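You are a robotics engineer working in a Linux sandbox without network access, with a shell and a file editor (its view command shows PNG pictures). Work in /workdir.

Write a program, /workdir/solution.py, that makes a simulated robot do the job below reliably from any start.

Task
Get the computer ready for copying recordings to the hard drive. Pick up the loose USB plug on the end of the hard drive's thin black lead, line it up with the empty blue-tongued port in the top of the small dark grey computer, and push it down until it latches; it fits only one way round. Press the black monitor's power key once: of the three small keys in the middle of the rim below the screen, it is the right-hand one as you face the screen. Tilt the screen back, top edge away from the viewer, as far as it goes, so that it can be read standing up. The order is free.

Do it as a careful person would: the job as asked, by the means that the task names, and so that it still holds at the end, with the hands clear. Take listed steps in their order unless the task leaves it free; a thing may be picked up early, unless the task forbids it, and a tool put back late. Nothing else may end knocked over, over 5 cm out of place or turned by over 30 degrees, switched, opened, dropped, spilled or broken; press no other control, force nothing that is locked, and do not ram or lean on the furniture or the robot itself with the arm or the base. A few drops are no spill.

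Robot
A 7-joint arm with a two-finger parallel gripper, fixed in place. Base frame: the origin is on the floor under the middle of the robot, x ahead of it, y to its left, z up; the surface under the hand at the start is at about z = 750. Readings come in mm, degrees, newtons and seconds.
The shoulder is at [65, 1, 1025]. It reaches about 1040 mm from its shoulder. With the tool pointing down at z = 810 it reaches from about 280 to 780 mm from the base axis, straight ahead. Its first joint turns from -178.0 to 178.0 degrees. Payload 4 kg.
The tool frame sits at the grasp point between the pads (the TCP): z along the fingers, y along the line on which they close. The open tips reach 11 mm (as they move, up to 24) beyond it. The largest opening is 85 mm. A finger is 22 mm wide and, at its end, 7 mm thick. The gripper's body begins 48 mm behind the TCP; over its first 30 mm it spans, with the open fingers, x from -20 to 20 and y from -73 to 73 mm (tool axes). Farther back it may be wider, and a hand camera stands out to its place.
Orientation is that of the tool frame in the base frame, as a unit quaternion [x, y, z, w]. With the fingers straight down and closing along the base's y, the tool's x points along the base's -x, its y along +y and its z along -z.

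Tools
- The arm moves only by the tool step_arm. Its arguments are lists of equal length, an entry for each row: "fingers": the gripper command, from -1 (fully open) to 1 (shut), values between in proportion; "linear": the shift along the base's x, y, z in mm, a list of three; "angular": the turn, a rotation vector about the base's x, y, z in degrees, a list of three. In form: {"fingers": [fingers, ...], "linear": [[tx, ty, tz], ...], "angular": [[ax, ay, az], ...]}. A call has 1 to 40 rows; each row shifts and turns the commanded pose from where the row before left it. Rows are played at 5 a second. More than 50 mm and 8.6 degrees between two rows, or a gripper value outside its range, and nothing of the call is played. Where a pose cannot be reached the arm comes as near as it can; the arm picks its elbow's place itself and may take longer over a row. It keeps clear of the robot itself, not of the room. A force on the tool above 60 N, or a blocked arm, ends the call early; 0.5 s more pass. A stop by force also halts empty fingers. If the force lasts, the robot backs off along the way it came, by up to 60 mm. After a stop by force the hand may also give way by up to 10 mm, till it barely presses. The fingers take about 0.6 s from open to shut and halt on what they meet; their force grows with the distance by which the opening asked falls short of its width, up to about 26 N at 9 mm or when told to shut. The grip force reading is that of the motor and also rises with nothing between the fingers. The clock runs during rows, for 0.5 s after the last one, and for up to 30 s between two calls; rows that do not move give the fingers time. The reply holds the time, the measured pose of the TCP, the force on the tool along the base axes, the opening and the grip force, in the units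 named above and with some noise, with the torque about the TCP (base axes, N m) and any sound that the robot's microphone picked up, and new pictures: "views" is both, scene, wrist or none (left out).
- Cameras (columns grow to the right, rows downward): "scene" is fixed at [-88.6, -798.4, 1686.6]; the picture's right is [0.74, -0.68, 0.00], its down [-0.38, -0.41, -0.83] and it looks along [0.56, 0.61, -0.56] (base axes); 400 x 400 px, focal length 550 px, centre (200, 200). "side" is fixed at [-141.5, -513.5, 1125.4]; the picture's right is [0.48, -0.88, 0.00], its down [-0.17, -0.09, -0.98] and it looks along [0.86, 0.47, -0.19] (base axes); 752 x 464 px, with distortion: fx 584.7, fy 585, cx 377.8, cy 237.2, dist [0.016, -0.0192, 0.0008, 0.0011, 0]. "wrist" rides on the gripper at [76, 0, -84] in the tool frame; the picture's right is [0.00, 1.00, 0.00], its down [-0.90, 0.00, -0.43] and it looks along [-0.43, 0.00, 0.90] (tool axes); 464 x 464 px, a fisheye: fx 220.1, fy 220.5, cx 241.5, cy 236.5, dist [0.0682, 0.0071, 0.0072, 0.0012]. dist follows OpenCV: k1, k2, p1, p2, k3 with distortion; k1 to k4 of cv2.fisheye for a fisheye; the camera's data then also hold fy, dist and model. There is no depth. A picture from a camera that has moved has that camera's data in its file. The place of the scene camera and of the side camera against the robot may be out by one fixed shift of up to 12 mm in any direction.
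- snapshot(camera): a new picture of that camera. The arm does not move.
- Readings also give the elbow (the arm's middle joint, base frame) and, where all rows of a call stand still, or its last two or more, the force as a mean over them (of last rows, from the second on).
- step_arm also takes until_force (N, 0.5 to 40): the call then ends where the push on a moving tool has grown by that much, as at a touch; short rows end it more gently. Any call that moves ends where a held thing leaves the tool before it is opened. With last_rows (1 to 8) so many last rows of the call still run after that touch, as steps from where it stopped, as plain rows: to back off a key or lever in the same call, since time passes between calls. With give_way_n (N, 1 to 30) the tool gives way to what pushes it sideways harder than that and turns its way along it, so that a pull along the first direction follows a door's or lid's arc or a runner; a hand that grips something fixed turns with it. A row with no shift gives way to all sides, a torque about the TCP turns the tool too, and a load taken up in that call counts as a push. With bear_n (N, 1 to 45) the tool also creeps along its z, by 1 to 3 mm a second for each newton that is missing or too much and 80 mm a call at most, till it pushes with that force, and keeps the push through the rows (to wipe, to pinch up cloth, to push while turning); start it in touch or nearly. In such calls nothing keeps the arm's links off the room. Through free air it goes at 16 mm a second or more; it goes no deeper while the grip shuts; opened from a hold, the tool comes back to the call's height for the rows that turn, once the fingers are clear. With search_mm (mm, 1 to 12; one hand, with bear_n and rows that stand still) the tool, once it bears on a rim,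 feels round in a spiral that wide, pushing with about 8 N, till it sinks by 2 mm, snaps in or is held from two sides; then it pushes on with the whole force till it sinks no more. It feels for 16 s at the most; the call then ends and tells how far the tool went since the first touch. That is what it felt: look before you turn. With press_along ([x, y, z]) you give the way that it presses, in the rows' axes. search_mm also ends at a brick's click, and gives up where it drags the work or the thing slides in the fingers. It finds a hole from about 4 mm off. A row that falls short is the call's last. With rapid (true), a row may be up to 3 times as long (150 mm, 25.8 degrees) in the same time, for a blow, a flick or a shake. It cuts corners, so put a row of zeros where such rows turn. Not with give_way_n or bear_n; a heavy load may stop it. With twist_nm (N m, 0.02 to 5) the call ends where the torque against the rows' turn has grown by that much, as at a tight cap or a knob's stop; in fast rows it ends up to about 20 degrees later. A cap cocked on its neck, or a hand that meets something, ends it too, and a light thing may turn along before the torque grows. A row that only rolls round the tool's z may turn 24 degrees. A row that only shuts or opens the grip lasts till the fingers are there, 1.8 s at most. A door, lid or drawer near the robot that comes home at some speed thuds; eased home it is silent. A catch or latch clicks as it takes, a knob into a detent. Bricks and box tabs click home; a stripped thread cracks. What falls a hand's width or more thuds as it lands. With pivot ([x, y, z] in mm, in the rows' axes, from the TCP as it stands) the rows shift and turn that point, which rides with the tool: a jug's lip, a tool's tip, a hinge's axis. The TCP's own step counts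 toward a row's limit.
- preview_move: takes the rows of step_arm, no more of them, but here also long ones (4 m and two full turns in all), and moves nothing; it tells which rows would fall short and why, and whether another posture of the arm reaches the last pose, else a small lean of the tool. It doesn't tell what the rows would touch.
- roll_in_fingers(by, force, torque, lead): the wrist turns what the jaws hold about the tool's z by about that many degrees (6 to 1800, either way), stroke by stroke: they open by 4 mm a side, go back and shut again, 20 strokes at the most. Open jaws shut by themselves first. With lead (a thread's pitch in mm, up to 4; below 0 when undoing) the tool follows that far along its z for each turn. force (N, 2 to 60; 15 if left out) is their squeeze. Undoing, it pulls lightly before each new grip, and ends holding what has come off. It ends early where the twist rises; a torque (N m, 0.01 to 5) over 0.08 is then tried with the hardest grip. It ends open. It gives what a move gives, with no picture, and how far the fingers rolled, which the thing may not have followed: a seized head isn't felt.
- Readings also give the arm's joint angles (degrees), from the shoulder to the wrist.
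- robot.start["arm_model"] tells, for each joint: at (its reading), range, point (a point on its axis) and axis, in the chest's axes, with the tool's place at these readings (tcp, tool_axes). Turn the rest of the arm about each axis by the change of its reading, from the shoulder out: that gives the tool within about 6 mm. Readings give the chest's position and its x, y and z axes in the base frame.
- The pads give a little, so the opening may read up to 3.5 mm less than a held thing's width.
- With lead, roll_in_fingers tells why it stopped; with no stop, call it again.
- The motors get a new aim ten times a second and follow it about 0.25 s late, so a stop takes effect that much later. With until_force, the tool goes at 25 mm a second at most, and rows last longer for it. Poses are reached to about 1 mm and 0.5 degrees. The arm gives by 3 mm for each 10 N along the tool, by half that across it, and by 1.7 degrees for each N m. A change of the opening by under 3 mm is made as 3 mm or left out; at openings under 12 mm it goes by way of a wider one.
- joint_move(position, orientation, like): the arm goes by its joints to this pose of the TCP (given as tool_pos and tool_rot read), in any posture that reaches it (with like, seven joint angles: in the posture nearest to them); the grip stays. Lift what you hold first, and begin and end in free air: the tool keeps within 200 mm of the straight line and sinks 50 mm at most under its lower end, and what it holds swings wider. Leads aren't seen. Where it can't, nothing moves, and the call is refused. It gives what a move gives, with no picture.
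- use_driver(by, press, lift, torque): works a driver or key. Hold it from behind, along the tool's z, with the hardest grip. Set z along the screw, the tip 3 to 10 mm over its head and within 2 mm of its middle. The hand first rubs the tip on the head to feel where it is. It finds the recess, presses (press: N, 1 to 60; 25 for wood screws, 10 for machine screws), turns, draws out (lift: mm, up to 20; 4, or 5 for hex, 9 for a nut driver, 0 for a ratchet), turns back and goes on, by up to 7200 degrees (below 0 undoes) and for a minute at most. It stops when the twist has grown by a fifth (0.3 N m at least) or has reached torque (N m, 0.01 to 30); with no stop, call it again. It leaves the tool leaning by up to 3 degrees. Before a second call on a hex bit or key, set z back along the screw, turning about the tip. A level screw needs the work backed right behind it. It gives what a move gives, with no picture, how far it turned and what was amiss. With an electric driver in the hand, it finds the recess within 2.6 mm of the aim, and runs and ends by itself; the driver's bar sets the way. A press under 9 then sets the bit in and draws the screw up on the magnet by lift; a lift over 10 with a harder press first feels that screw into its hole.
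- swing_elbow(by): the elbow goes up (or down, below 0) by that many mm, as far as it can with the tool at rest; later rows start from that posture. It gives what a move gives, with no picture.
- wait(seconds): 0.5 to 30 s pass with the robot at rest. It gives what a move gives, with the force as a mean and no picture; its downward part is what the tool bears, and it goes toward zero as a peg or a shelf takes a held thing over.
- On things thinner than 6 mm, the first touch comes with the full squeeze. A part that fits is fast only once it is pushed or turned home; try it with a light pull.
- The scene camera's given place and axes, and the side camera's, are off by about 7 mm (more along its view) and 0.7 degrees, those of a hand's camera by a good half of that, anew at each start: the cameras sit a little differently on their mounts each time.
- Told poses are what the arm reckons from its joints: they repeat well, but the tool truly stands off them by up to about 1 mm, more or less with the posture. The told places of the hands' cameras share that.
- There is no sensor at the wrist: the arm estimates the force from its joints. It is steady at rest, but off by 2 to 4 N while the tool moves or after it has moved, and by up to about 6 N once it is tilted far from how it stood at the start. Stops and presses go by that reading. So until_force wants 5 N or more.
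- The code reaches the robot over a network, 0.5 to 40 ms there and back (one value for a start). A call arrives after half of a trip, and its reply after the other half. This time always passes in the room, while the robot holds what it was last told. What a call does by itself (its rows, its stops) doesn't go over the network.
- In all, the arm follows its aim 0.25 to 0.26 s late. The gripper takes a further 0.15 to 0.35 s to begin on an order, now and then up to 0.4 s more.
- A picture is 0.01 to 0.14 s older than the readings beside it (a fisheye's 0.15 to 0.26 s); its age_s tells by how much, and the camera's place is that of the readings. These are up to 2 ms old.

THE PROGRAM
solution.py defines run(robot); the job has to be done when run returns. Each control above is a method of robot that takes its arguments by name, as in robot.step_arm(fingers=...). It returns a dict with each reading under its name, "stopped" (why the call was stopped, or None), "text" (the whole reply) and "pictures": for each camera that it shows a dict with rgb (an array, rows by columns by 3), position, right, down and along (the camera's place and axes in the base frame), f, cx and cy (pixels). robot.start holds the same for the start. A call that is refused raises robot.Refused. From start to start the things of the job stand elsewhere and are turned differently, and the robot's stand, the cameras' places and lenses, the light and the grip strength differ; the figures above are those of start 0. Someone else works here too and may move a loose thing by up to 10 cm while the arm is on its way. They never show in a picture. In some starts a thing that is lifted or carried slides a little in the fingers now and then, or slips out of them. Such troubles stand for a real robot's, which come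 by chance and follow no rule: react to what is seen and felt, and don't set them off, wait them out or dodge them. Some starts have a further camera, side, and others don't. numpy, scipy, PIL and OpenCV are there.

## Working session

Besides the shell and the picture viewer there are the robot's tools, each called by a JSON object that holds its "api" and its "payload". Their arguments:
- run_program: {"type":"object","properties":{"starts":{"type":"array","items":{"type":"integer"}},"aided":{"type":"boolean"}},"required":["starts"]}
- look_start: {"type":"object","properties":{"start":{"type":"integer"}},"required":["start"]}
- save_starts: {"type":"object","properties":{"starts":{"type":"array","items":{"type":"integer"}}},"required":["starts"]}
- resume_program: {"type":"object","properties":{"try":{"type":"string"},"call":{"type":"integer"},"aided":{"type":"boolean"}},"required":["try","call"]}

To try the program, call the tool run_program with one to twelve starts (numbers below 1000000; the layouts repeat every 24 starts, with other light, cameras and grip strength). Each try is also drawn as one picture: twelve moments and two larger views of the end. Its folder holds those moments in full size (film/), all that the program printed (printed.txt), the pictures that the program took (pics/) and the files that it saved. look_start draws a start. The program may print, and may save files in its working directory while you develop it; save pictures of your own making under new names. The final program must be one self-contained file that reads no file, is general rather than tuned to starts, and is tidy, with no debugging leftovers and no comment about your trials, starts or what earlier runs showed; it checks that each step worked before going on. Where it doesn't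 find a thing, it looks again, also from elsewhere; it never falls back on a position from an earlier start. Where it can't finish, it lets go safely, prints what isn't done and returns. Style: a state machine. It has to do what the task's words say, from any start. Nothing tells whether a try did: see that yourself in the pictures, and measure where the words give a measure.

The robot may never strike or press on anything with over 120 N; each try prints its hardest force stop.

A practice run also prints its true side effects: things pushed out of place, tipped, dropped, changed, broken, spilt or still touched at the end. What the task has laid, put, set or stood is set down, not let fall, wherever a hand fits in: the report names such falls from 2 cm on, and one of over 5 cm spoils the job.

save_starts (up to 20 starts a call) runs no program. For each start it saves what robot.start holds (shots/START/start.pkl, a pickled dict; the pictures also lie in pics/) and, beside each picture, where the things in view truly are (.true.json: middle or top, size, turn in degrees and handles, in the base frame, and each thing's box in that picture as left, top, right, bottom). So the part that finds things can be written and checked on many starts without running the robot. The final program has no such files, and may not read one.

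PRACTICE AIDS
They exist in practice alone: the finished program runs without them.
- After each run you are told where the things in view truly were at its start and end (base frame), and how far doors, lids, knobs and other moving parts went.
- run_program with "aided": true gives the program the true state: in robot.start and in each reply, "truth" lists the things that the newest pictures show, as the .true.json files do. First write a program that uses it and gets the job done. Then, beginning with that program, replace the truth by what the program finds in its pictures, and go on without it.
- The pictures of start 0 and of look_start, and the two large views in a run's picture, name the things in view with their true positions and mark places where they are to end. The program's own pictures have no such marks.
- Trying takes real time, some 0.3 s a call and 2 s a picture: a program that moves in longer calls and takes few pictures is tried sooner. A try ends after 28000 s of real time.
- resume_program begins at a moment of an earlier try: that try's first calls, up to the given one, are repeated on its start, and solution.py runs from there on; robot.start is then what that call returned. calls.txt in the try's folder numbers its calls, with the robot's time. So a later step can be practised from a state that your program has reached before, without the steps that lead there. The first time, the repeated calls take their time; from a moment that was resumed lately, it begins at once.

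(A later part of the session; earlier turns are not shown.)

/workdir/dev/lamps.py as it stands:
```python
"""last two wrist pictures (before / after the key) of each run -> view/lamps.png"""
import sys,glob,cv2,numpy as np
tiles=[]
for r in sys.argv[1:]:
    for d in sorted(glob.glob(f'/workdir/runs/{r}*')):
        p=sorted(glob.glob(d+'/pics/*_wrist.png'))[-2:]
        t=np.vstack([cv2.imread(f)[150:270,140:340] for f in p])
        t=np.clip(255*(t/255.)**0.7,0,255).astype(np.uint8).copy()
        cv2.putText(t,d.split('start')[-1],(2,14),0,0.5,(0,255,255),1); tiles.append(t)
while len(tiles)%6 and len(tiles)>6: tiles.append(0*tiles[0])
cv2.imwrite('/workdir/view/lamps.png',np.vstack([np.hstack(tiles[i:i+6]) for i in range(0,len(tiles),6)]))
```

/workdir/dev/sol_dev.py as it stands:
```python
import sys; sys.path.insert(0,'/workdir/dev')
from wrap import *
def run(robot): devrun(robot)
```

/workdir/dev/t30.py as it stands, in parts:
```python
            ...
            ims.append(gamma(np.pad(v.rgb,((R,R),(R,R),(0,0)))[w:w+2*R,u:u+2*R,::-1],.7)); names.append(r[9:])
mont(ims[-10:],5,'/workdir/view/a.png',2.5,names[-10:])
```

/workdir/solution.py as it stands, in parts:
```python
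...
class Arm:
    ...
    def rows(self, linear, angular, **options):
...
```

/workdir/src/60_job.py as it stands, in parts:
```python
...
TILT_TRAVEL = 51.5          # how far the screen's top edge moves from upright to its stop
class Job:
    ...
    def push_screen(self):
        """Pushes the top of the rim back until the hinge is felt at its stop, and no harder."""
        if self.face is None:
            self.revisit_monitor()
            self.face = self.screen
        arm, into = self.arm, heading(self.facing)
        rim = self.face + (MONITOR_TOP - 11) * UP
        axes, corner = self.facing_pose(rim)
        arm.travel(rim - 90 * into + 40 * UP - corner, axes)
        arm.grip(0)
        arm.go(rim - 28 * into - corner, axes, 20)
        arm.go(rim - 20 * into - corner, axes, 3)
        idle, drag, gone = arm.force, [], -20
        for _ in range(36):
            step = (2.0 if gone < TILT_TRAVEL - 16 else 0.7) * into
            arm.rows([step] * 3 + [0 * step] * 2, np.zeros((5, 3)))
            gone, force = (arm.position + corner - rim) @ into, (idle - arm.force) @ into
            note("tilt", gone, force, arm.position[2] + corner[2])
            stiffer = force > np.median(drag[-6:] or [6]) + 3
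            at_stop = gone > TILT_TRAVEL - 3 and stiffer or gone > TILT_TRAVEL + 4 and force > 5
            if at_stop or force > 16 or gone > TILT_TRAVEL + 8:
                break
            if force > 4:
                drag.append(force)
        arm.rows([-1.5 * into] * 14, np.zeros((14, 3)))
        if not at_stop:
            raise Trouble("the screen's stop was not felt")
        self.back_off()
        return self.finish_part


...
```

```bash
cd /workdir; for d in runs/094_*; do echo -n "$(basename $d): $(wc -c < $d/printed.txt) $(head -c 300 $d/printed.txt); "; done; python3 dev/lamps.py 094
```

```text
094_start24000: 0 ; 094_start24050: 0 ; 094_start24099: 0 ; 094_start24149: 0 ; 094_start24199: 0 ; 094_start24249: 0 ; 094_start24300: 0 ; 094_start24352: 0 ; 094_start24401: 0 ; 094_start24450: 0 ; 094_start24501: 0 ; 094_start24551: 0 ; 
```

View /workdir/view/lamps.png

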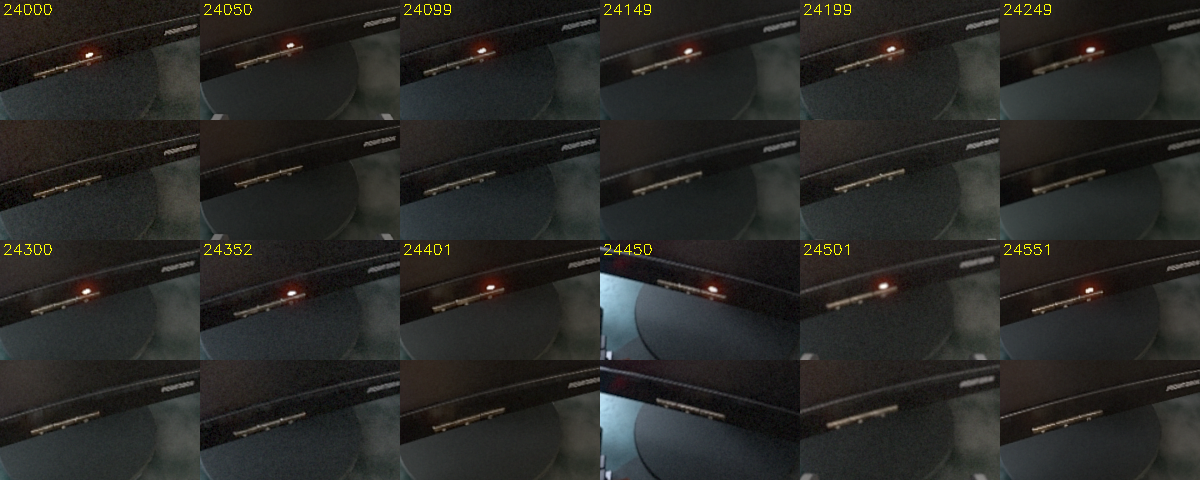

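```bash
cd /workdir; ls runs/094_start24551/film runs/094_start24551/pics | grep -v json | tr '\n' ' '; grep -n joint_move runs/094_start24551/calls.txt | cut -d: -f2 | awk '{printf "%s:%s ",$1,$2}'
```

```text
runs/094_start24551/film: 00_0s.png 01_27s.png 02_44s.png 03_72s.png 04_92s.png 05_113s.png 06_137s.png 07_161s.png 08_190s.png 09_235s.png 10_276s.png 11_313s.png  runs/094_start24551/pics: 000_scene.png 000_side.png 000_wrist.png 005_wrist.png 007_wrist.png 010_wrist.png 012_wrist.png 016_wrist.png 021_wrist.png 028_wrist.png 031_wrist.png 033_wrist.png 037_wrist.png 055_wrist.png 063_wrist.png 068_wrist.png 089_wrist.png 132_wrist.png 139_wrist.png 142_wrist.png 147_wrist.png 171_wrist.png 2:4.3 3:7.4 5:10.9 7:14.3 9:17.6 11:26.9 12:28.7 14:32.9 15:35.9 19:40.9 20:43.8 21:46.7 23:50.7 25:54.3 27:58.7 28:62.0 44:91.7 45:94.6 46:96.6 47:98.7 49:103.2 50:106.4 51:109.8 69:148.2 70:151.2 107:200.3 108:203.1 109:205.9 110:208.9 111:210.6 113:213.8 115:218.7 116:222.1 144:262.4 174:310.7 175:313.2 
```

View /workdir/runs/094_start24551/film.png

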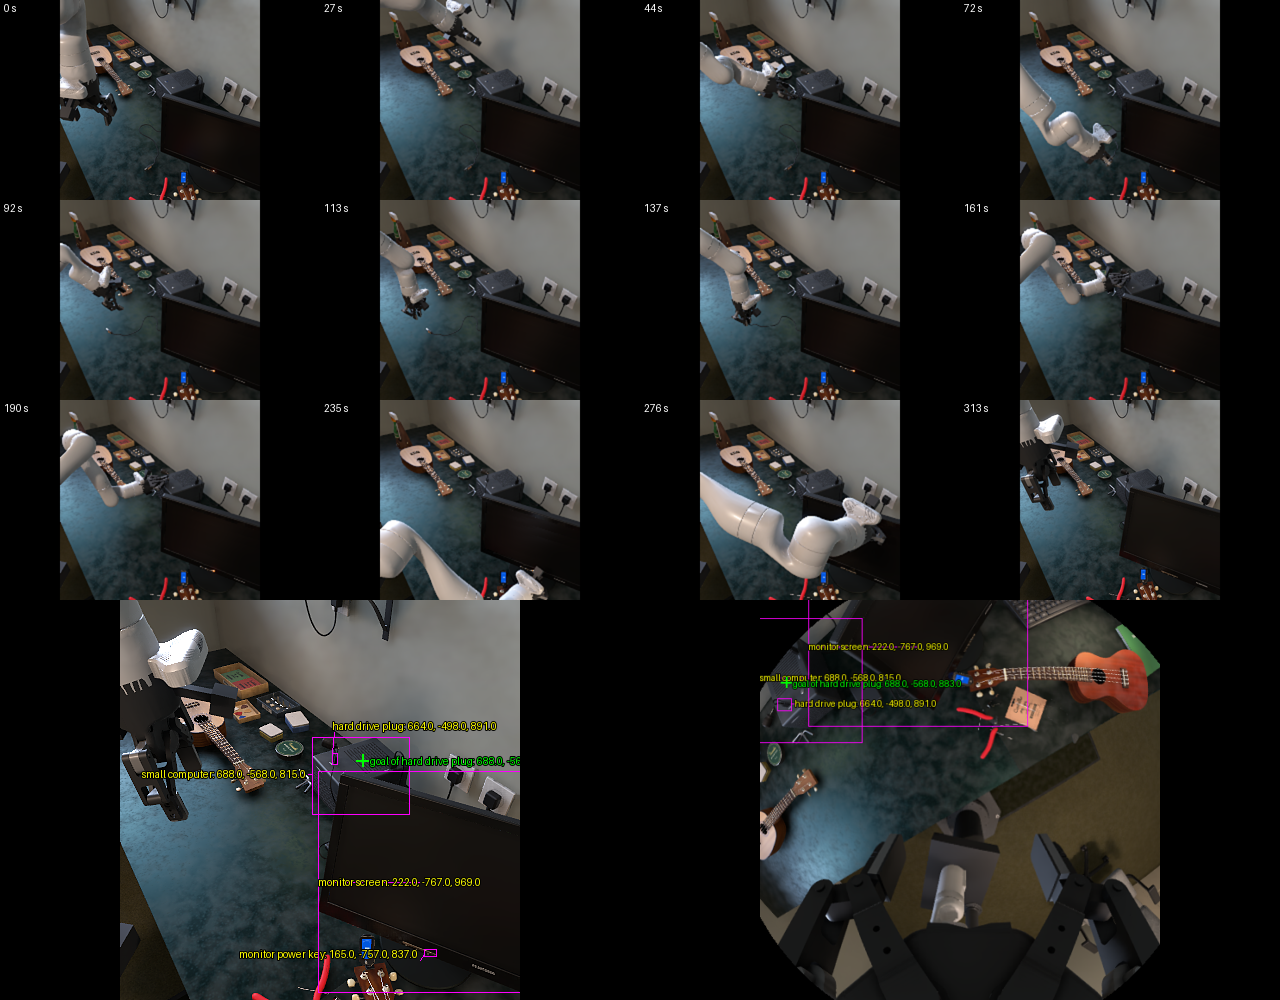

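```bash
cd /workdir && python3 - <<'E'
import cv2,numpy as np
d='/workdir/runs/094_start24551/'
def g(i): return np.clip(255*(i/255.)**0.7,0,255).astype(np.uint8)
T=[]
for n in ('012','142','139'):
    i=g(cv2.imread(d+f'pics/{n}_wrist.png'))[:340]; cv2.putText(i,n,(2,14),0,0.5,(0,255,255),1); T.append(i)
cv2.imwrite('/workdir/view/a.png',np.hstack(T))
print(cv2.imread(d+'film/11_313s.png').shape)
E
```

```text
(400, 640, 3)
```

View /workdir/view/a.png

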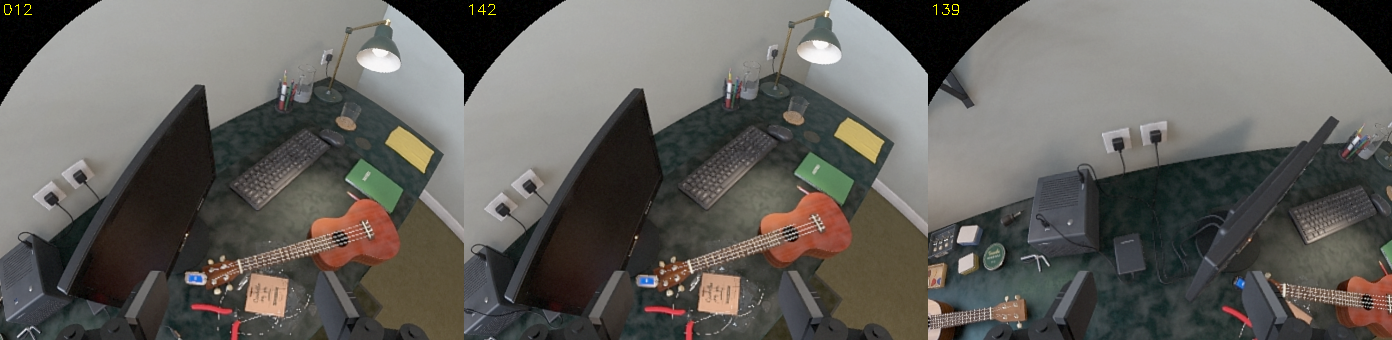

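```bash
cd /workdir && cat > dev/peek2.py <<'E'
def run(robot):
    s=robot.start
    print(s['tool_pos'],s['contact_force'],s['joint angles'],[l for l in s['text'].splitlines() if l.startswith('heard')])
E
cp dev/peek2.py solution.py; sed -n '140,176p' runs/094_start24551/calls.txt | awk '{printf "%s:%s ",$1,$2}'
```

```text
140:255.6 141:257.2 142:258.1 143:259.6 144:262.4 145:264.5 146:265.8 147:267.0 148:268.5 149:270.1 150:271.6 151:273.1 152:274.7 153:276.2 154:277.8 155:279.3 156:280.8 157:282.4 158:283.9 159:285.5 160:287.0 161:288.5 162:290.1 163:291.6 164:293.2 165:294.7 166:296.2 167:297.8 168:299.3 169:302.7 170:304.2 171:304.9 172:305.9 173:308.2 174:310.7 175:313.2 
```

{"api": "resume_program", "payload": {"try": "094_start24551", "call": 147}}

```text
start 24551: the program ran to its end; ended at 267 s after 0 calls; force stops 0; side effects: none; picture: runs/095_start24551/film.png
truly, at the start (base frame, mm): hard drive plug middle [200.0, -495.0, 757.0], turned -12.0 degrees; small computer middle [688.0, -568.0, 815.0], turned -141.0 degrees; monitor power key middle [193.0, -756.0, 820.0], slid to -0.0 (shut 0.0, open 1.0); monitor screen middle [214.0, -757.0, 962.0], turned to 0.0 degrees (shut -15.0, open 4.0); side cutting pliers middle [52.0, -517.0, 757.0], turned -135.0 degrees; pliers handle middle [110.0, -574.0, 758.0], turned to -0.0 degrees (shut 0.0, open 62.0); long white string offcut middle [-20.0, -534.0, 754.0]; medium white string offcut middle [88.0, -579.0, 752.0]; tuner display middle [157.0, -644.0, 800.0], turned to -0.0 degrees (shut -150.0, open 150.0); medium white string offcut middle [-15.0, -561.0, 756.0]; mahogany ukulele c string tuning peg middle [101.0, -621.0, 768.0], turned to -0.0 degrees (shut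 0.0, open 360.0)
truly, at the end (base frame, mm): hard drive plug middle [664.0, -498.0, 891.0], turned -140.0 degrees; small computer middle [688.0, -568.0, 815.0], turned -141.0 degrees; monitor power key middle [194.0, -756.0, 819.0], slid to -0.0 (shut 0.0, open 1.0); monitor screen middle [214.0, -757.0, 962.0], turned to 0.6 degrees (shut -15.0, open 4.0); monitor brighter key middle [199.0, -735.0, 819.0], slid to -0.0 (shut 0.0, open 1.0); monitor dimmer key middle [204.0, -715.0, 819.0], slid to -0.0 (shut 0.0, open 1.0); monitor middle [241.0, -764.0, 844.0], turned -104.0 degrees; tuner display middle [157.0, -644.0, 800.0], turned to -0.0 degrees (shut -150.0, open 150.0); mahogany ukulele a string tuning peg middle [95.0, -712.0, 776.0], turned to -0.0 degrees (shut 0.0, open 360.0); mahogany ukulele e string tuning peg middle [128.0, -701.0, 767.0], turned to -0.0 degrees (shut 0.0, open 360.0); clip tuner middle [148.0, -648.0, 774.0], turned -71.0 degrees; mahogany ukulele g string tuning peg middle [68.0, -632.0, 776.0], turned to -0.0 degrees (shut 0.0, open 360.0); mahogany ukulele c string tuning peg middle [101.0, -621.0, 768.0], turned to -0.0 degrees (shut 0.0, open 360.0); nail clipper lever middle [31.0, -658.0, 768.0], turned to -0.0 degrees (shut 0.0, open 28.0); nail clipper middle [35.0, -653.0, 756.0], turned -125.0 degrees; pliers handle middle [110.0, -574.0, 758.0], turned to -0.0 degrees (shut 0.0, open 62.0)
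truly, parts that move: monitor power key slides from 0 (shut) to 1 (open) mm: -0 at the start, -0 to -0 on the way, -0 at the end; monitor screen turns from -15 (shut) to 4 (open) degrees: 0 at the start, 0 to 0.6 on the way, 0.6 at the end; pliers handle turns from 0 (shut) to 62 (open) degrees: -0 at the start, -0 to -0 on the way, -0 at the end; tuner display turns from -150 (shut) to 150 (open) degrees: -0 at the start, -0 to -0 on the way, -0 at the end; mahogany ukulele c string tuning peg turns from 0 (shut) to 360 (open) degrees: -0 at the start, -0 to -0 on the way, -0 at the end; capo lever turns from 0 (shut) to -24 (open) degrees: 0 at the start, 0 to 0 on the way, 0 at the end; spruce ukulele e string tuning peg turns from 0 (shut) to 360 (open) degrees: 0 at the start, 0 to 0 on the way, 0 at the end; spruce ukulele a string tuning peg turns from 0 (shut) to 360 (open) degrees: 0 at the start, 0 to 0 on the way, 0 at the end
[148.3, -743.7, 1106.3] [-4.2, 0.6, 1.9] [-103.3, 45.2, -1.2, 56.1, -61.2, 65.3, 88.9] []
```

{"api": "resume_program", "payload": {"try": "094_start24551", "call": 168}}

```text
start 24551: the program ran to its end; ended at 299 s after 0 calls; force stops 0; side effects: monitor panel is still touched; picture: runs/096_start24551/film.png
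truly, at the start (base frame, mm): hard drive plug middle [200.0, -495.0, 757.0], turned -12.0 degrees; small computer middle [688.0, -568.0, 815.0], turned -141.0 degrees; monitor power key middle [193.0, -756.0, 820.0], slid to -0.0 (shut 0.0, open 1.0); monitor screen middle [214.0, -757.0, 962.0], turned to 0.0 degrees (shut -15.0, open 4.0); side cutting pliers middle [52.0, -517.0, 757.0], turned -135.0 degrees; pliers handle middle [110.0, -574.0, 758.0], turned to -0.0 degrees (shut 0.0, open 62.0); long white string offcut middle [-20.0, -534.0, 754.0]; medium white string offcut middle [88.0, -579.0, 752.0]; tuner display middle [157.0, -644.0, 800.0], turned to -0.0 degrees (shut -150.0, open 150.0); medium white string offcut middle [-15.0, -561.0, 756.0]; mahogany ukulele c string tuning peg middle [101.0, -621.0, 768.0], turned to -0.0 degrees (shut 0.0, open 360.0)
truly, at the end (base frame, mm): hard drive plug middle [664.0, -498.0, 891.0], turned -140.0 degrees; small computer middle [688.0, -568.0, 815.0], turned -141.0 degrees; monitor power key middle [171.0, -755.0, 838.0], slid to -0.0 (shut 0.0, open 1.0); monitor screen middle [229.0, -764.0, 969.0], turned to -15.0 degrees (shut -15.0, open 4.0); monitor brighter key middle [176.0, -734.0, 838.0], slid to -0.0 (shut 0.0, open 1.0); monitor dimmer key middle [181.0, -714.0, 838.0], slid to -0.0 (shut 0.0, open 1.0); monitor middle [243.0, -767.0, 846.0], turned -103.0 degrees; tuner display middle [158.0, -645.0, 800.0], turned to -0.0 degrees (shut -150.0, open 150.0); mahogany ukulele a string tuning peg middle [96.0, -712.0, 776.0], turned to -0.0 degrees (shut 0.0, open 360.0); mahogany ukulele e string tuning peg middle [129.0, -701.0, 767.0], turned to -0.0 degrees (shut 0.0, open 360.0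); clip tuner middle [149.0, -649.0, 774.0], turned -71.0 degrees; mahogany ukulele g string tuning peg middle [69.0, -632.0, 776.0], turned to -0.0 degrees (shut 0.0, open 360.0); mahogany ukulele c string tuning peg middle [102.0, -621.0, 768.0], turned to -0.0 degrees (shut 0.0, open 360.0); monitor cord middle [424.0, -720.0, 763.0]; nail clipper lever middle [32.0, -658.0, 768.0], turned to -0.0 degrees (shut 0.0, open 28.0); monitor video lead middle [466.0, -692.0, 785.0]
truly, parts that move: monitor power key slides from 0 (shut) to 1 (open) mm: -0 at the start, -0 to -0 on the way, -0 at the end; monitor screen turns from -15 (shut) to 4 (open) degrees: 0 at the start, -15 to 0.6 on the way, -15 at the end; pliers handle turns from 0 (shut) to 62 (open) degrees: -0 at the start, -0 to -0 on the way, -0 at the end; tuner display turns from -150 (shut) to 150 (open) degrees: -0 at the start, -0 to -0 on the way, -0 at the end; mahogany ukulele c string tuning peg turns from 0 (shut) to 360 (open) degrees: -0 at the start, -0 to -0 on the way, -0 at the end; monitor brighter key slides from 0 (shut) to 1 (open) mm: -0 at the start, -0 to -0 on the way, -0 at the end; monitor dimmer key slides from 0 (shut) to 1 (open) mm: -0 at the start, -0 to -0 on the way, -0 at the end; mahogany ukulele a string tuning peg turns from 0 (shut) to 360 (open) degrees: -0 at the start, -0 to -0 on the way, -0 at the end
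[221.4, -766.4, 1113.9] [-13.8, 7.2, 8.0] [-95.9, 46.2, -0.8, 53.0, -60.4, 59.3, 83.5] []
```

{"api": "resume_program", "payload": {"try": "094_start24551", "call": 169}}

```text
start 24551: the program ran to its end; ended at 303 s after 0 calls; force stops 0; side effects: none; picture: runs/097_start24551/film.png
truly, at the start (base frame, mm): hard drive plug middle [200.0, -495.0, 757.0], turned -12.0 degrees; small computer middle [688.0, -568.0, 815.0], turned -141.0 degrees; monitor power key middle [193.0, -756.0, 820.0], slid to -0.0 (shut 0.0, open 1.0); monitor screen middle [214.0, -757.0, 962.0], turned to 0.0 degrees (shut -15.0, open 4.0); side cutting pliers middle [52.0, -517.0, 757.0], turned -135.0 degrees; pliers handle middle [110.0, -574.0, 758.0], turned to -0.0 degrees (shut 0.0, open 62.0); long white string offcut middle [-20.0, -534.0, 754.0]; medium white string offcut middle [88.0, -579.0, 752.0]; tuner display middle [157.0, -644.0, 800.0], turned to -0.0 degrees (shut -150.0, open 150.0); medium white string offcut middle [-15.0, -561.0, 756.0]; mahogany ukulele c string tuning peg middle [101.0, -621.0, 768.0], turned to -0.0 degrees (shut 0.0, open 360.0)
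truly, at the end (base frame, mm): hard drive plug middle [664.0, -498.0, 891.0], turned -140.0 degrees; small computer middle [688.0, -568.0, 815.0], turned -141.0 degrees; monitor power key middle [170.0, -756.0, 836.0], slid to -0.0 (shut 0.0, open 1.0); monitor screen middle [226.0, -764.0, 968.0], turned to -15.0 degrees (shut -15.0, open 4.0); monitor brighter key middle [175.0, -735.0, 836.0], slid to -0.0 (shut 0.0, open 1.0); monitor dimmer key middle [179.0, -715.0, 836.0], slid to -0.0 (shut 0.0, open 1.0); monitor middle [241.0, -768.0, 844.0], turned -103.0 degrees; tuner display middle [158.0, -645.0, 800.0], turned to -0.0 degrees (shut -150.0, open 150.0); mahogany ukulele a string tuning peg middle [96.0, -712.0, 776.0], turned to -0.0 degrees (shut 0.0, open 360.0); mahogany ukulele e string tuning peg middle [129.0, -702.0, 767.0], turned to -0.0 degrees (shut 0.0, open 360.0); clip tuner middle [149.0, -649.0, 774.0], turned -71.0 degrees; mahogany ukulele g string tuning peg middle [70.0, -632.0, 776.0], turned to -0.0 degrees (shut 0.0, open 360.0); mahogany ukulele c string tuning peg middle [102.0, -621.0, 768.0], turned to -0.0 degrees (shut 0.0, open 360.0); nail clipper lever middle [32.0, -658.0, 768.0], turned to -0.0 degrees (shut 0.0, open 28.0); monitor cord middle [424.0, -720.0, 763.0]; nail clipper middle [35.0, -653.0, 756.0], turned -126.0 degrees
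truly, parts that move: monitor power key slides from 0 (shut) to 1 (open) mm: -0 at the start, -0 to -0 on the way, -0 at the end; monitor screen turns from -15 (shut) to 4 (open) degrees: 0 at the start, -15 to 0 on the way, -15 at the end; pliers handle turns from 0 (shut) to 62 (open) degrees: -0 at the start, -0 to -0 on the way, -0 at the end; tuner display turns from -150 (shut) to 150 (open) degrees: -0 at the start, -0 to -0 on the way, -0 at the end; mahogany ukulele c string tuning peg turns from 0 (shut) to 360 (open) degrees: -0 at the start, -0 to -0 on the way, -0 at the end; monitor brighter key slides from 0 (shut) to 1 (open) mm: -0 at the start, -0 to -0 on the way, -0 at the end; monitor dimmer key slides from 0 (shut) to 1 (open) mm: -0 at the start, -0 to -0 on the way, -0 at the end; mahogany ukulele a string tuning peg turns from 0 (shut) to 360 (open) degrees: -0 at the start, -0 to -0 on the way, -0 at the end
[211.1, -760.6, 1107.2] [-1.5, 0.6, 0.4] [-97.2, 46.1, -1.2, 54.1, -60.5, 60.5, 84.8] []
```

{"api": "resume_program", "payload": {"try": "094_start24551", "call": 173}}

```text
start 24551: the program ran to its end; ended at 308 s after 0 calls; force stops 0; side effects: none; picture: runs/098_start24551/film.png
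truly, at the start (base frame, mm): hard drive plug middle [200.0, -495.0, 757.0], turned -12.0 degrees; small computer middle [688.0, -568.0, 815.0], turned -141.0 degrees; monitor power key middle [193.0, -756.0, 820.0], slid to -0.0 (shut 0.0, open 1.0); monitor screen middle [214.0, -757.0, 962.0], turned to 0.0 degrees (shut -15.0, open 4.0); side cutting pliers middle [52.0, -517.0, 757.0], turned -135.0 degrees; pliers handle middle [110.0, -574.0, 758.0], turned to -0.0 degrees (shut 0.0, open 62.0); long white string offcut middle [-20.0, -534.0, 754.0]; medium white string offcut middle [88.0, -579.0, 752.0]; tuner display middle [157.0, -644.0, 800.0], turned to -0.0 degrees (shut -150.0, open 150.0); medium white string offcut middle [-15.0, -561.0, 756.0]; mahogany ukulele c string tuning peg middle [101.0, -621.0, 768.0], turned to -0.0 degrees (shut 0.0, open 360.0)
truly, at the end (base frame, mm): hard drive plug middle [664.0, -498.0, 891.0], turned -140.0 degrees; small computer middle [688.0, -568.0, 815.0], turned -141.0 degrees; monitor power key middle [170.0, -756.0, 836.0], slid to -0.0 (shut 0.0, open 1.0); monitor screen middle [226.0, -764.0, 968.0], turned to -15.0 degrees (shut -15.0, open 4.0); monitor brighter key middle [175.0, -735.0, 836.0], slid to -0.0 (shut 0.0, open 1.0); monitor dimmer key middle [179.0, -715.0, 836.0], slid to -0.0 (shut 0.0, open 1.0); monitor middle [241.0, -768.0, 844.0], turned -103.0 degrees; tuner display middle [158.0, -645.0, 800.0], turned to -0.0 degrees (shut -150.0, open 150.0); mahogany ukulele a string tuning peg middle [96.0, -712.0, 776.0], turned to -0.0 degrees (shut 0.0, open 360.0); clip tuner middle [149.0, -649.0, 774.0], turned -71.0 degrees; mahogany ukulele e string tuning peg middle [129.0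, -702.0, 767.0], turned to -0.0 degrees (shut 0.0, open 360.0); mahogany ukulele g string tuning peg middle [70.0, -632.0, 776.0], turned to -0.0 degrees (shut 0.0, open 360.0); mahogany ukulele c string tuning peg middle [102.0, -621.0, 768.0], turned to -0.0 degrees (shut 0.0, open 360.0); nail clipper lever middle [32.0, -658.0, 768.0], turned to -0.0 degrees (shut 0.0, open 28.0); nail clipper middle [35.0, -653.0, 756.0], turned -126.0 degrees; pliers handle middle [110.0, -574.0, 758.0], turned to -0.0 degrees (shut 0.0, open 62.0)
truly, parts that move: monitor power key slides from 0 (shut) to 1 (open) mm: -0 at the start, -0 to -0 on the way, -0 at the end; monitor screen turns from -15 (shut) to 4 (open) degrees: 0 at the start, -15 to 0 on the way, -15 at the end; pliers handle turns from 0 (shut) to 62 (open) degrees: -0 at the start, -0 to -0 on the way, -0 at the end; tuner display turns from -150 (shut) to 150 (open) degrees: -0 at the start, -0 to -0 on the way, -0 at the end; mahogany ukulele c string tuning peg turns from 0 (shut) to 360 (open) degrees: -0 at the start, -0 to -0 on the way, -0 at the end; monitor brighter key slides from 0 (shut) to 1 (open) mm: -0 at the start, -0 to -0 on the way, -0 at the end; monitor dimmer key slides from 0 (shut) to 1 (open) mm: -0 at the start, -0 to -0 on the way, -0 at the end; mahogany ukulele a string tuning peg turns from 0 (shut) to 360 (open) degrees: -0 at the start, -0 to -0 on the way, -0 at the end
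[172.3, -733.2, 1173.6] [-2.3, 1.2, -0.1] [-100.9, 41.1, -0.3, 51.5, -58.5, 68.0, 79.9] []
```

{"api": "resume_program", "payload": {"try": "094_start24551", "call": 174}}

```text
start 24551: the program ran to its end; ended at 311 s after 0 calls; force stops 0; side effects: none; picture: runs/099_start24551/film.png
truly, at the start (base frame, mm): hard drive plug middle [200.0, -495.0, 757.0], turned -12.0 degrees; small computer middle [688.0, -568.0, 815.0], turned -141.0 degrees; monitor power key middle [193.0, -756.0, 820.0], slid to -0.0 (shut 0.0, open 1.0); monitor screen middle [214.0, -757.0, 962.0], turned to 0.0 degrees (shut -15.0, open 4.0); side cutting pliers middle [52.0, -517.0, 757.0], turned -135.0 degrees; pliers handle middle [110.0, -574.0, 758.0], turned to -0.0 degrees (shut 0.0, open 62.0); long white string offcut middle [-20.0, -534.0, 754.0]; medium white string offcut middle [88.0, -579.0, 752.0]; tuner display middle [157.0, -644.0, 800.0], turned to -0.0 degrees (shut -150.0, open 150.0); medium white string offcut middle [-15.0, -561.0, 756.0]; mahogany ukulele c string tuning peg middle [101.0, -621.0, 768.0], turned to -0.0 degrees (shut 0.0, open 360.0)
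truly, at the end (base frame, mm): hard drive plug middle [664.0, -498.0, 891.0], turned -140.0 degrees; small computer middle [688.0, -568.0, 815.0], turned -141.0 degrees; monitor power key middle [170.0, -756.0, 836.0], slid to -0.0 (shut 0.0, open 1.0); monitor screen middle [226.0, -764.0, 968.0], turned to -15.0 degrees (shut -15.0, open 4.0); monitor dimmer key middle [179.0, -715.0, 836.0], slid to -0.0 (shut 0.0, open 1.0); monitor brighter key middle [175.0, -735.0, 836.0], slid to -0.0 (shut 0.0, open 1.0); tuner display middle [158.0, -645.0, 800.0], turned to -0.0 degrees (shut -150.0, open 150.0); clip tuner middle [149.0, -649.0, 774.0], turned -71.0 degrees; mahogany ukulele c string tuning peg middle [102.0, -621.0, 768.0], turned to -0.0 degrees (shut 0.0, open 360.0); mahogany ukulele g string tuning peg middle [70.0, -632.0, 776.0], turned to -0.0 degrees (shut 0.0, open 360.0); pliers handle middle [110.0, -574.0, 758.0], turned to -0.0 degrees (shut 0.0, open 62.0); monitor middle [241.0, -768.0, 844.0], turned -103.0 degrees
truly, parts that move: monitor power key slides from 0 (shut) to 1 (open) mm: -0 at the start, -0 to -0 on the way, -0 at the end; monitor screen turns from -15 (shut) to 4 (open) degrees: 0 at the start, -15 to 0 on the way, -15 at the end; pliers handle turns from 0 (shut) to 62 (open) degrees: -0 at the start, -0 to -0 on the way, -0 at the end; tuner display turns from -150 (shut) to 150 (open) degrees: -0 at the start, -0 to -0 on the way, -0 at the end; mahogany ukulele c string tuning peg turns from 0 (shut) to 360 (open) degrees: -0 at the start, -0 to -0 on the way, -0 at the end; monitor brighter key slides from 0 (shut) to 1 (open) mm: -0 at the start, -0 to -0 on the way, -0 at the end; monitor dimmer key slides from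 0 (shut) to 1 (open) mm: -0 at the start, -0 to -0 on the way, -0 at the end; mahogany ukulele a string tuning peg turns from 0 (shut) to 360 (open) degrees: -0 at the start, -0 to -0 on the way, -0 at the end
[178.7, -559.3, 1197.7] [-1.7, 0.0, 0.3] [-92.9, 23.3, 1.6, 58.5, -30.8, 83.8, 45.3] []
```

{"api": "resume_program", "payload": {"try": "094_start24551", "call": 175}}

```text
start 24551: the program ran to its end; ended at 313 s after 0 calls; force stops 0; side effects: none; picture: runs/100_start24551/film.png
truly, at the start (base frame, mm): hard drive plug middle [200.0, -495.0, 757.0], turned -12.0 degrees; small computer middle [688.0, -568.0, 815.0], turned -141.0 degrees; monitor power key middle [193.0, -756.0, 820.0], slid to -0.0 (shut 0.0, open 1.0); monitor screen middle [214.0, -757.0, 962.0], turned to 0.0 degrees (shut -15.0, open 4.0); side cutting pliers middle [52.0, -517.0, 757.0], turned -135.0 degrees; pliers handle middle [110.0, -574.0, 758.0], turned to -0.0 degrees (shut 0.0, open 62.0); long white string offcut middle [-20.0, -534.0, 754.0]; medium white string offcut middle [88.0, -579.0, 752.0]; tuner display middle [157.0, -644.0, 800.0], turned to -0.0 degrees (shut -150.0, open 150.0); medium white string offcut middle [-15.0, -561.0, 756.0]; mahogany ukulele c string tuning peg middle [101.0, -621.0, 768.0], turned to -0.0 degrees (shut 0.0, open 360.0)
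truly, at the end (base frame, mm): hard drive plug middle [664.0, -498.0, 891.0], turned -140.0 degrees; small computer middle [688.0, -568.0, 815.0], turned -141.0 degrees; monitor power key middle [170.0, -756.0, 836.0], slid to -0.0 (shut 0.0, open 1.0); monitor screen middle [226.0, -764.0, 968.0], turned to -15.0 degrees (shut -15.0, open 4.0)
truly, parts that move: monitor power key slides from 0 (shut) to 1 (open) mm: -0 at the start, -0 to -0 on the way, -0 at the end; monitor screen turns from -15 (shut) to 4 (open) degrees: 0 at the start, -15 to 0 on the way, -15 at the end; pliers handle turns from 0 (shut) to 62 (open) degrees: -0 at the start, -0 to -0 on the way, -0 at the end; tuner display turns from -150 (shut) to 150 (open) degrees: -0 at the start, -0 to -0 on the way, -0 at the end; mahogany ukulele c string tuning peg turns from 0 (shut) to 360 (open) degrees: -0 at the start, -0 to -0 on the way, -0 at the end; monitor brighter key slides from 0 (shut) to 1 (open) mm: -0 at the start, -0 to -0 on the way, -0 at the end; monitor dimmer key slides from 0 (shut) to 1 (open) mm: -0 at the start, -0 to -0 on the way, -0 at the end; mahogany ukulele a string tuning peg turns from 0 (shut) to 360 (open) degrees: -0 at the start, -0 to -0 on the way, -0 at the end
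[91.3, -389.6, 1240.0] [-1.4, -1.1, 0.3] [-83.9, 5.3, 3.8, 66.0, -2.3, 98.8, 10.3] []
```

```bash
cd /workdir && tail -4 runs/094_start24551/calls.txt; wc -l runs/094_start24551/calls.txt
```

```text
172 305.9 s step_arm
173 308.2 s step_arm
174 310.7 s joint_move
175 313.2 s joint_move
175 runs/094_start24551/calls.txt
```

```bash
cd /workdir; ls runs/100_start24551/film | tr '\n' ' '; python3 - <<'E'
import cv2,numpy as np,glob
def g(i): return np.clip(255*(i/255.)**0.7,0,255).astype(np.uint8)
a=cv2.imread('/workdir/runs/094_start24551/film.png')[600:800,780:1160]
b=cv2.imread('/workdir/runs/100_start24551/film.png'); print(b.shape); b=b[-400:-200,780:1160]
t=np.vstack([cv2.resize(g(i),None,fx=2.6,fy=2.6,interpolation=cv2.INTER_CUBIC)[:440] for i in (a,b)])
cv2.imwrite('/workdir/view/a.png',t)
E
```

```text
00_306s.png 01_306s.png 02_306s.png 03_306s.png 04_306s.png 05_306s.png 06_313s.png 07_313s.png 08_313s.png 09_313s.png 10_313s.png 11_313s.png (1000, 1280, 3)
```

View /workdir/view/a.png

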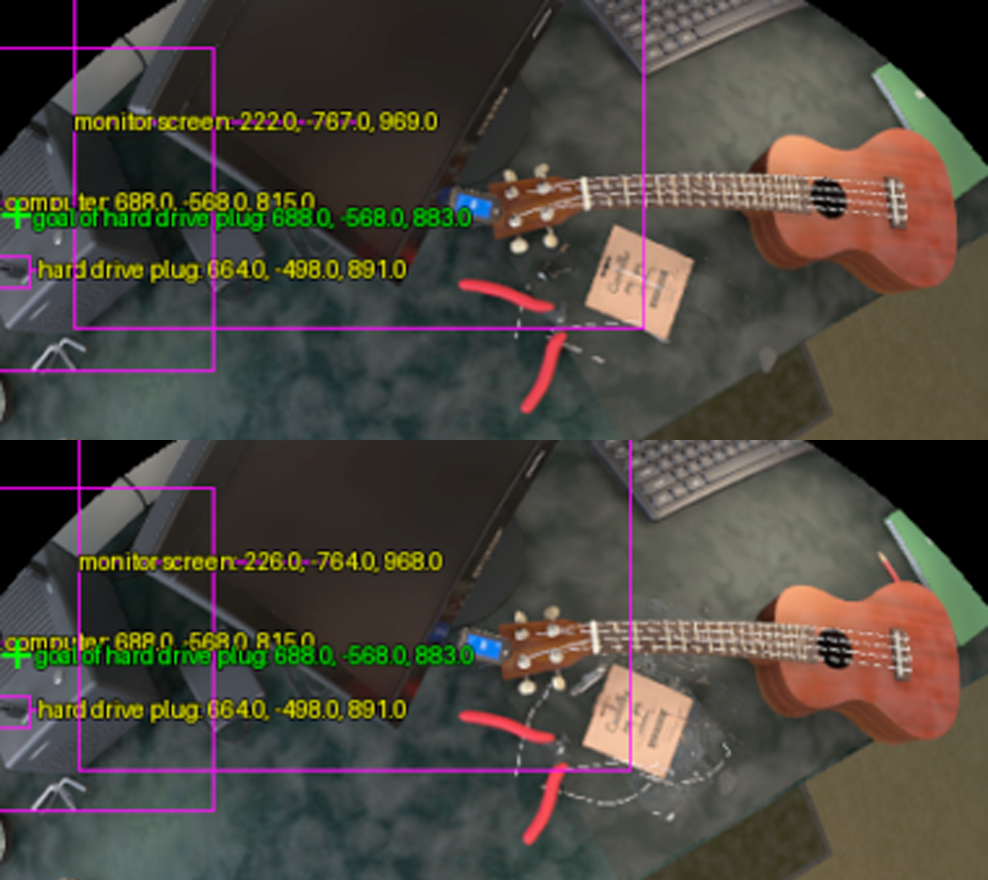

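```bash
cd /workdir
python3 - <<'E'
import cv2,numpy as np,glob
def g(i): return np.clip(255*(i/255.)**0.7,0,255).astype(np.uint8)
d='/workdir/runs/094_start24551/film/'
t=np.hstack([g(cv2.resize(cv2.imread(d+n)[250:400,120:400],None,fx=1.5,fy=1.5)) for n in ('08_190s.png','10_276s.png','11_313s.png')])
cv2.imwrite('/workdir/view/a.png',t)
E
for r in 084_start288 084_start299 071_start263 071_start252 071_start243; do sed -n '/== push_screen/,/== finish/p' runs/$r/log.txt | grep step_ | python3 -c "
import sys,re,numpy as np
R=[[float(x) for x in re.findall(r'-?\d+\.\d+',l)[1:7]] for l in sys.stdin]; R=np.array(R)[2:-4]
d=R[-1,:2]-R[0,:2]; d/=np.linalg.norm(d)
print('$r',' '.join('%.0f:%.1f'%((r[:2]-R[0,:2])@d-20,(R[0,3:5]-r[3:5])@d) for r in R[5:]))"; done
```

```text
084_start288 3:9.2 9:9.1 14:9.1 21:9.6 27:8.5 32:10.1 39:9.3 41:7.5 43:8.8 46:8.4 48:8.6 49:9.0 51:9.8 52:12.0 38:-2.4
084_start299 3:7.6 9:7.0 15:7.1 22:6.4 27:6.8 33:7.4 39:6.7 41:7.3 43:7.4 45:7.4 47:8.0 50:7.1 50:10.4 37:-2.2
071_start263 2:9.0 8:8.5 13:8.9 19:8.9 26:7.9 32:7.8 38:7.0 41:6.8 42:6.7 45:6.7 47:6.5 49:6.7 51:7.1 51:9.9 37:-1.0
071_start252 2:8.8 8:8.2 15:7.6 20:8.3 26:8.5 33:7.9 38:9.0 41:8.4 43:8.5 45:9.2 48:8.9 50:7.7 51:9.8 51:11.6 53:12.0 55:12.1 57:11.8 45:1.4
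071_start243 3:9.6 9:9.3 15:9.1 21:6.5 28:8.4 34:7.0 40:5.7 42:6.1 44:6.3 46:6.2 48:6.0 51:5.9 51:8.4 52:9.5 39:0.0
```

View /workdir/view/a.png

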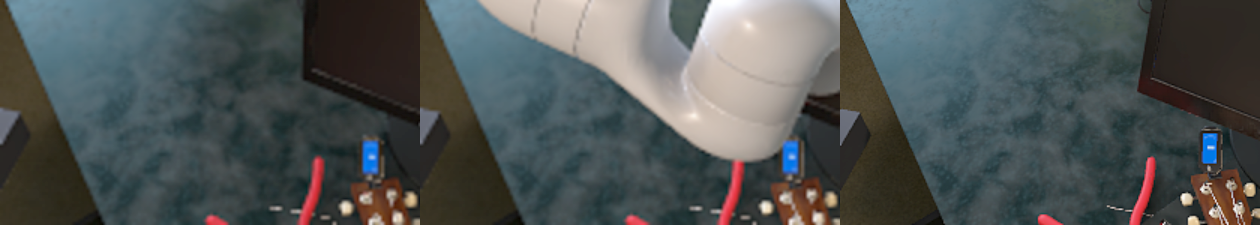

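```bash
cd /workdir
cat > dev/tl.py <<'E'
import sys,glob,re,numpy as np
for r in sys.argv[1:]:
  for d in sorted(glob.glob(f'/workdir/runs/{r}*')):
    try: L=open(d+'/log.txt').read()
    except: continue
    if '== push_screen' not in L: continue
    L=L.split('== push_screen')[-1].split('==')[0]
    R=np.array([[float(x) for x in re.findall(r'-?\d+\.\d+',l)[:7]] for l in L.split('\n') if ' step_ ' in l])
    k=[i for i in range(1,len(R)-6) if np.allclose(np.diff(R[i:i+6,0]),1.5,atol=0.12)][0]
    k=k-1 if abs(R[k,0]-R[k-1,0]-1.5)<0.12 else k
    R=R[k-1:,1:]; u=R[8,:2]-R[0,:2]; u/=np.linalg.norm(u); g=(R[:,:2]-R[0,:2])@u-20; f=(R[0,3:5]-R[:,3:5])@u
    e=int(np.argmax(np.diff(g)<-4))+1
    print(d.split('start')[1].rjust(5),'plateau %.1f sd %.1f |'%(np.median(f[(g>30)&(g<48)&(np.arange(len(g))<e)]),np.std(f[(g>30)&(g<48)&(np.arange(len(g))<e)])),' '.join('%.1f:%.1f'%(a,b) for a,b in zip(g[:e],f[:e]) if a>46.5))
E
python3 dev/tl.py 071 084 087
```

```text
  242 plateau 6.2 sd 0.5 | 49.5:5.5 51.4:5.8 53.5:5.0 56.0:5.0 57.3:5.7 58.1:8.3 58.4:8.9
  243 plateau 8.8 sd 0.8 | 49.3:7.4 50.7:7.8 53.1:8.1 55.2:8.0 56.8:7.7 59.6:7.7 59.8:10.2 61.2:11.3
  249 plateau 8.9 sd 0.2 | 46.9:8.5 49.1:8.0 50.9:7.8 53.7:7.6 55.4:7.5 57.7:7.1 58.9:8.9 59.1:11.5
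  252 plateau 8.9 sd 0.4 | 48.9:8.9 50.5:9.0 52.8:9.7 55.4:9.3 57.8:8.2 58.4:10.3 59.0:12.0 61.1:12.5 62.8:12.6 64.9:12.2
  255 plateau 11.0 sd 0.5 | 46.8:10.0 49.1:9.6 50.8:9.7 53.2:9.4 55.6:8.8 58.1:8.5 58.4:11.6 59.6:13.1
  256 plateau 7.1 sd 0.4 | 47.6:7.1 49.8:7.2 52.1:6.1 54.6:6.7 56.5:6.9 58.6:7.3 58.9:9.6 59.7:11.5
  257 plateau 8.4 sd 1.3 | 47.8:6.1 49.9:6.1 51.8:5.6 53.9:6.5 56.0:5.3 57.8:5.6 58.8:6.6 59.1:8.8 60.7:10.2
  258 plateau 6.6 sd 0.2 | 49.2:6.9 51.1:6.6 52.6:6.6 55.9:6.9 57.8:6.9 58.7:8.2 59.4:10.5
  261 plateau 8.3 sd 0.6 | 48.8:7.4 50.8:7.7 52.6:7.3 55.3:8.5 57.0:8.7 58.5:9.7 58.8:12.7
  262 plateau 8.2 sd 1.1 | 48.4:8.3 50.4:7.7 52.9:9.2 54.8:8.5 56.6:8.3 57.6:9.1 57.9:12.3
  263 plateau 7.7 sd 0.4 | 48.2:6.7 49.9:6.6 52.4:6.5 54.6:6.4 56.8:6.6 58.7:6.9 58.8:9.8
  282 plateau 8.8 sd 1.2 | 48.8:8.0 50.7:7.5 52.6:8.3 54.7:7.3 56.7:7.2 57.8:10.3 58.7:11.2
  288 plateau 9.0 sd 0.7 | 46.6:9.0 48.6:7.3 50.8:8.6 53.5:8.2 55.4:8.3 56.9:8.7 58.9:9.5 59.3:11.8
  289 plateau 7.8 sd 0.2 | 47.4:7.5 49.3:7.2 51.0:7.8 53.5:8.6 55.1:5.9 57.5:7.2 59.2:8.2 59.5:10.3 61.2:9.9 62.8:12.5
  292 plateau 7.4 sd 0.5 | 47.4:7.3 49.4:7.3 51.6:7.7 53.8:8.2 55.9:7.5 58.1:6.9 58.5:8.9 59.1:12.0
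  293 plateau 8.4 sd 0.7 | 47.5:9.7 49.7:9.6 52.4:8.8 54.4:8.3 56.4:8.1 58.5:8.5 59.0:10.7 59.2:11.0 60.6:12.0
  294 plateau 7.6 sd 0.9 | 48.1:6.8 50.9:6.3 52.4:7.4 54.6:6.7 57.2:7.0 59.4:6.8 59.8:10.0
  295 plateau 8.9 sd 0.3 | 48.6:8.2 50.4:7.8 53.0:8.2 55.0:8.1 57.6:7.7 58.7:10.6 59.0:12.6
  296 plateau 7.6 sd 0.8 | 47.4:7.6 49.3:8.4 51.7:7.9 53.7:7.2 55.9:6.4 58.0:6.9 58.3:10.1 59.0:11.0
  298 plateau 10.6 sd 1.0 | 48.1:9.7 50.0:9.9 52.0:9.1 53.6:8.3 56.4:8.3 58.3:8.4 59.0:9.8 59.7:12.1
  299 plateau 7.6 sd 0.3 | 47.7:7.6 49.7:8.1 51.7:8.3 53.7:8.3 55.8:8.9 58.5:8.0 58.7:11.3
  301 plateau 7.1 sd 0.4 | 47.4:7.1 49.5:7.2 51.7:7.4 53.4:7.7 56.0:7.1 57.7:7.5 58.5:9.8 59.2:13.0
  302 plateau 7.9 sd 0.7 | 46.8:7.9 48.7:8.6 50.8:8.1 53.0:7.8 55.2:7.4 57.4:7.2 58.5:9.0 59.2:11.4
  308 plateau 7.7 sd 0.3 | 49.0:7.1 50.7:7.0 53.2:6.8 55.1:6.9 57.3:6.8 57.9:9.6 58.4:10.9
 8080 plateau 9.0 sd 0.6 | 47.4:9.0 49.9:9.5 51.6:8.6 54.4:8.5 56.2:9.6 57.7:9.2 58.8:11.9 59.2:12.9
```

```bash
cd /workdir && python3 - <<'E'
p='src/60_job.py'; s=open(p).read()
a=s.index("        idle, drag, gone = arm.force, [], -20\n"); b=s.index("        arm.rows([-1.5 * into] * 14")
s=s[:a]+'''        idle, gone = arm.force, -20
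        for _ in range(36):
            step = (2.0 if gone < TILT_TRAVEL - 16 else 0.7) * into
            arm.rows([step] * 3 + [0 * step] * 2, np.zeros((5, 3)))
            before, gone, force = gone, (arm.position + corner - rim) @ into, (idle - arm.force) @ into
            stalled = gone < before + 1.1
            at_stop = force > 4 and gone > TILT_TRAVEL + (-4 if stalled else 2)
            if at_stop or force > 16 or gone > TILT_TRAVEL + 6:
                break
'''+s[b:]
s=s.replace('"""Pushes the top of the rim back until the hinge is felt at its stop, and no harder."""','"""Pushes the top of the rim back until the hand stalls at the hinge\'s stop; more would rock the monitor."""')
open(p,'w').write(s)
E
sed -n '/def push_screen/,$p' src/60_job.py; cp dev/sol_dev.py solution.py
```

```text
    def push_screen(self):
        """Pushes the top of the rim back until the hand stalls at the hinge's stop; more would rock the monitor."""
        if self.face is None:
            self.revisit_monitor()
            self.face = self.screen
        arm, into = self.arm, heading(self.facing)
        rim = self.face + (MONITOR_TOP - 11) * UP
        axes, corner = self.facing_pose(rim)
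        arm.travel(rim - 90 * into + 40 * UP - corner, axes)
        arm.grip(0)
        arm.go(rim - 28 * into - corner, axes, 20)
        arm.go(rim - 20 * into - corner, axes, 3)
        idle, gone = arm.force, -20
        for _ in range(36):
            step = (2.0 if gone < TILT_TRAVEL - 16 else 0.7) * into
            arm.rows([step] * 3 + [0 * step] * 2, np.zeros((5, 3)))
            before, gone, force = gone, (arm.position + corner - rim) @ into, (idle - arm.force) @ into
            stalled = gone < before + 1.1
            at_stop = force > 4 and gone > TILT_TRAVEL + (-4 if stalled else 2)
            if at_stop or force > 16 or gone > TILT_TRAVEL + 6:
                break
        arm.rows([-1.5 * into] * 14, np.zeros((14, 3)))
        if not at_stop:
            raise Trouble("the screen's stop was not felt")
        self.back_off()
        return self.finish_part


def note(*_):
    pass


def run(robot):
    Job(robot).run()
```

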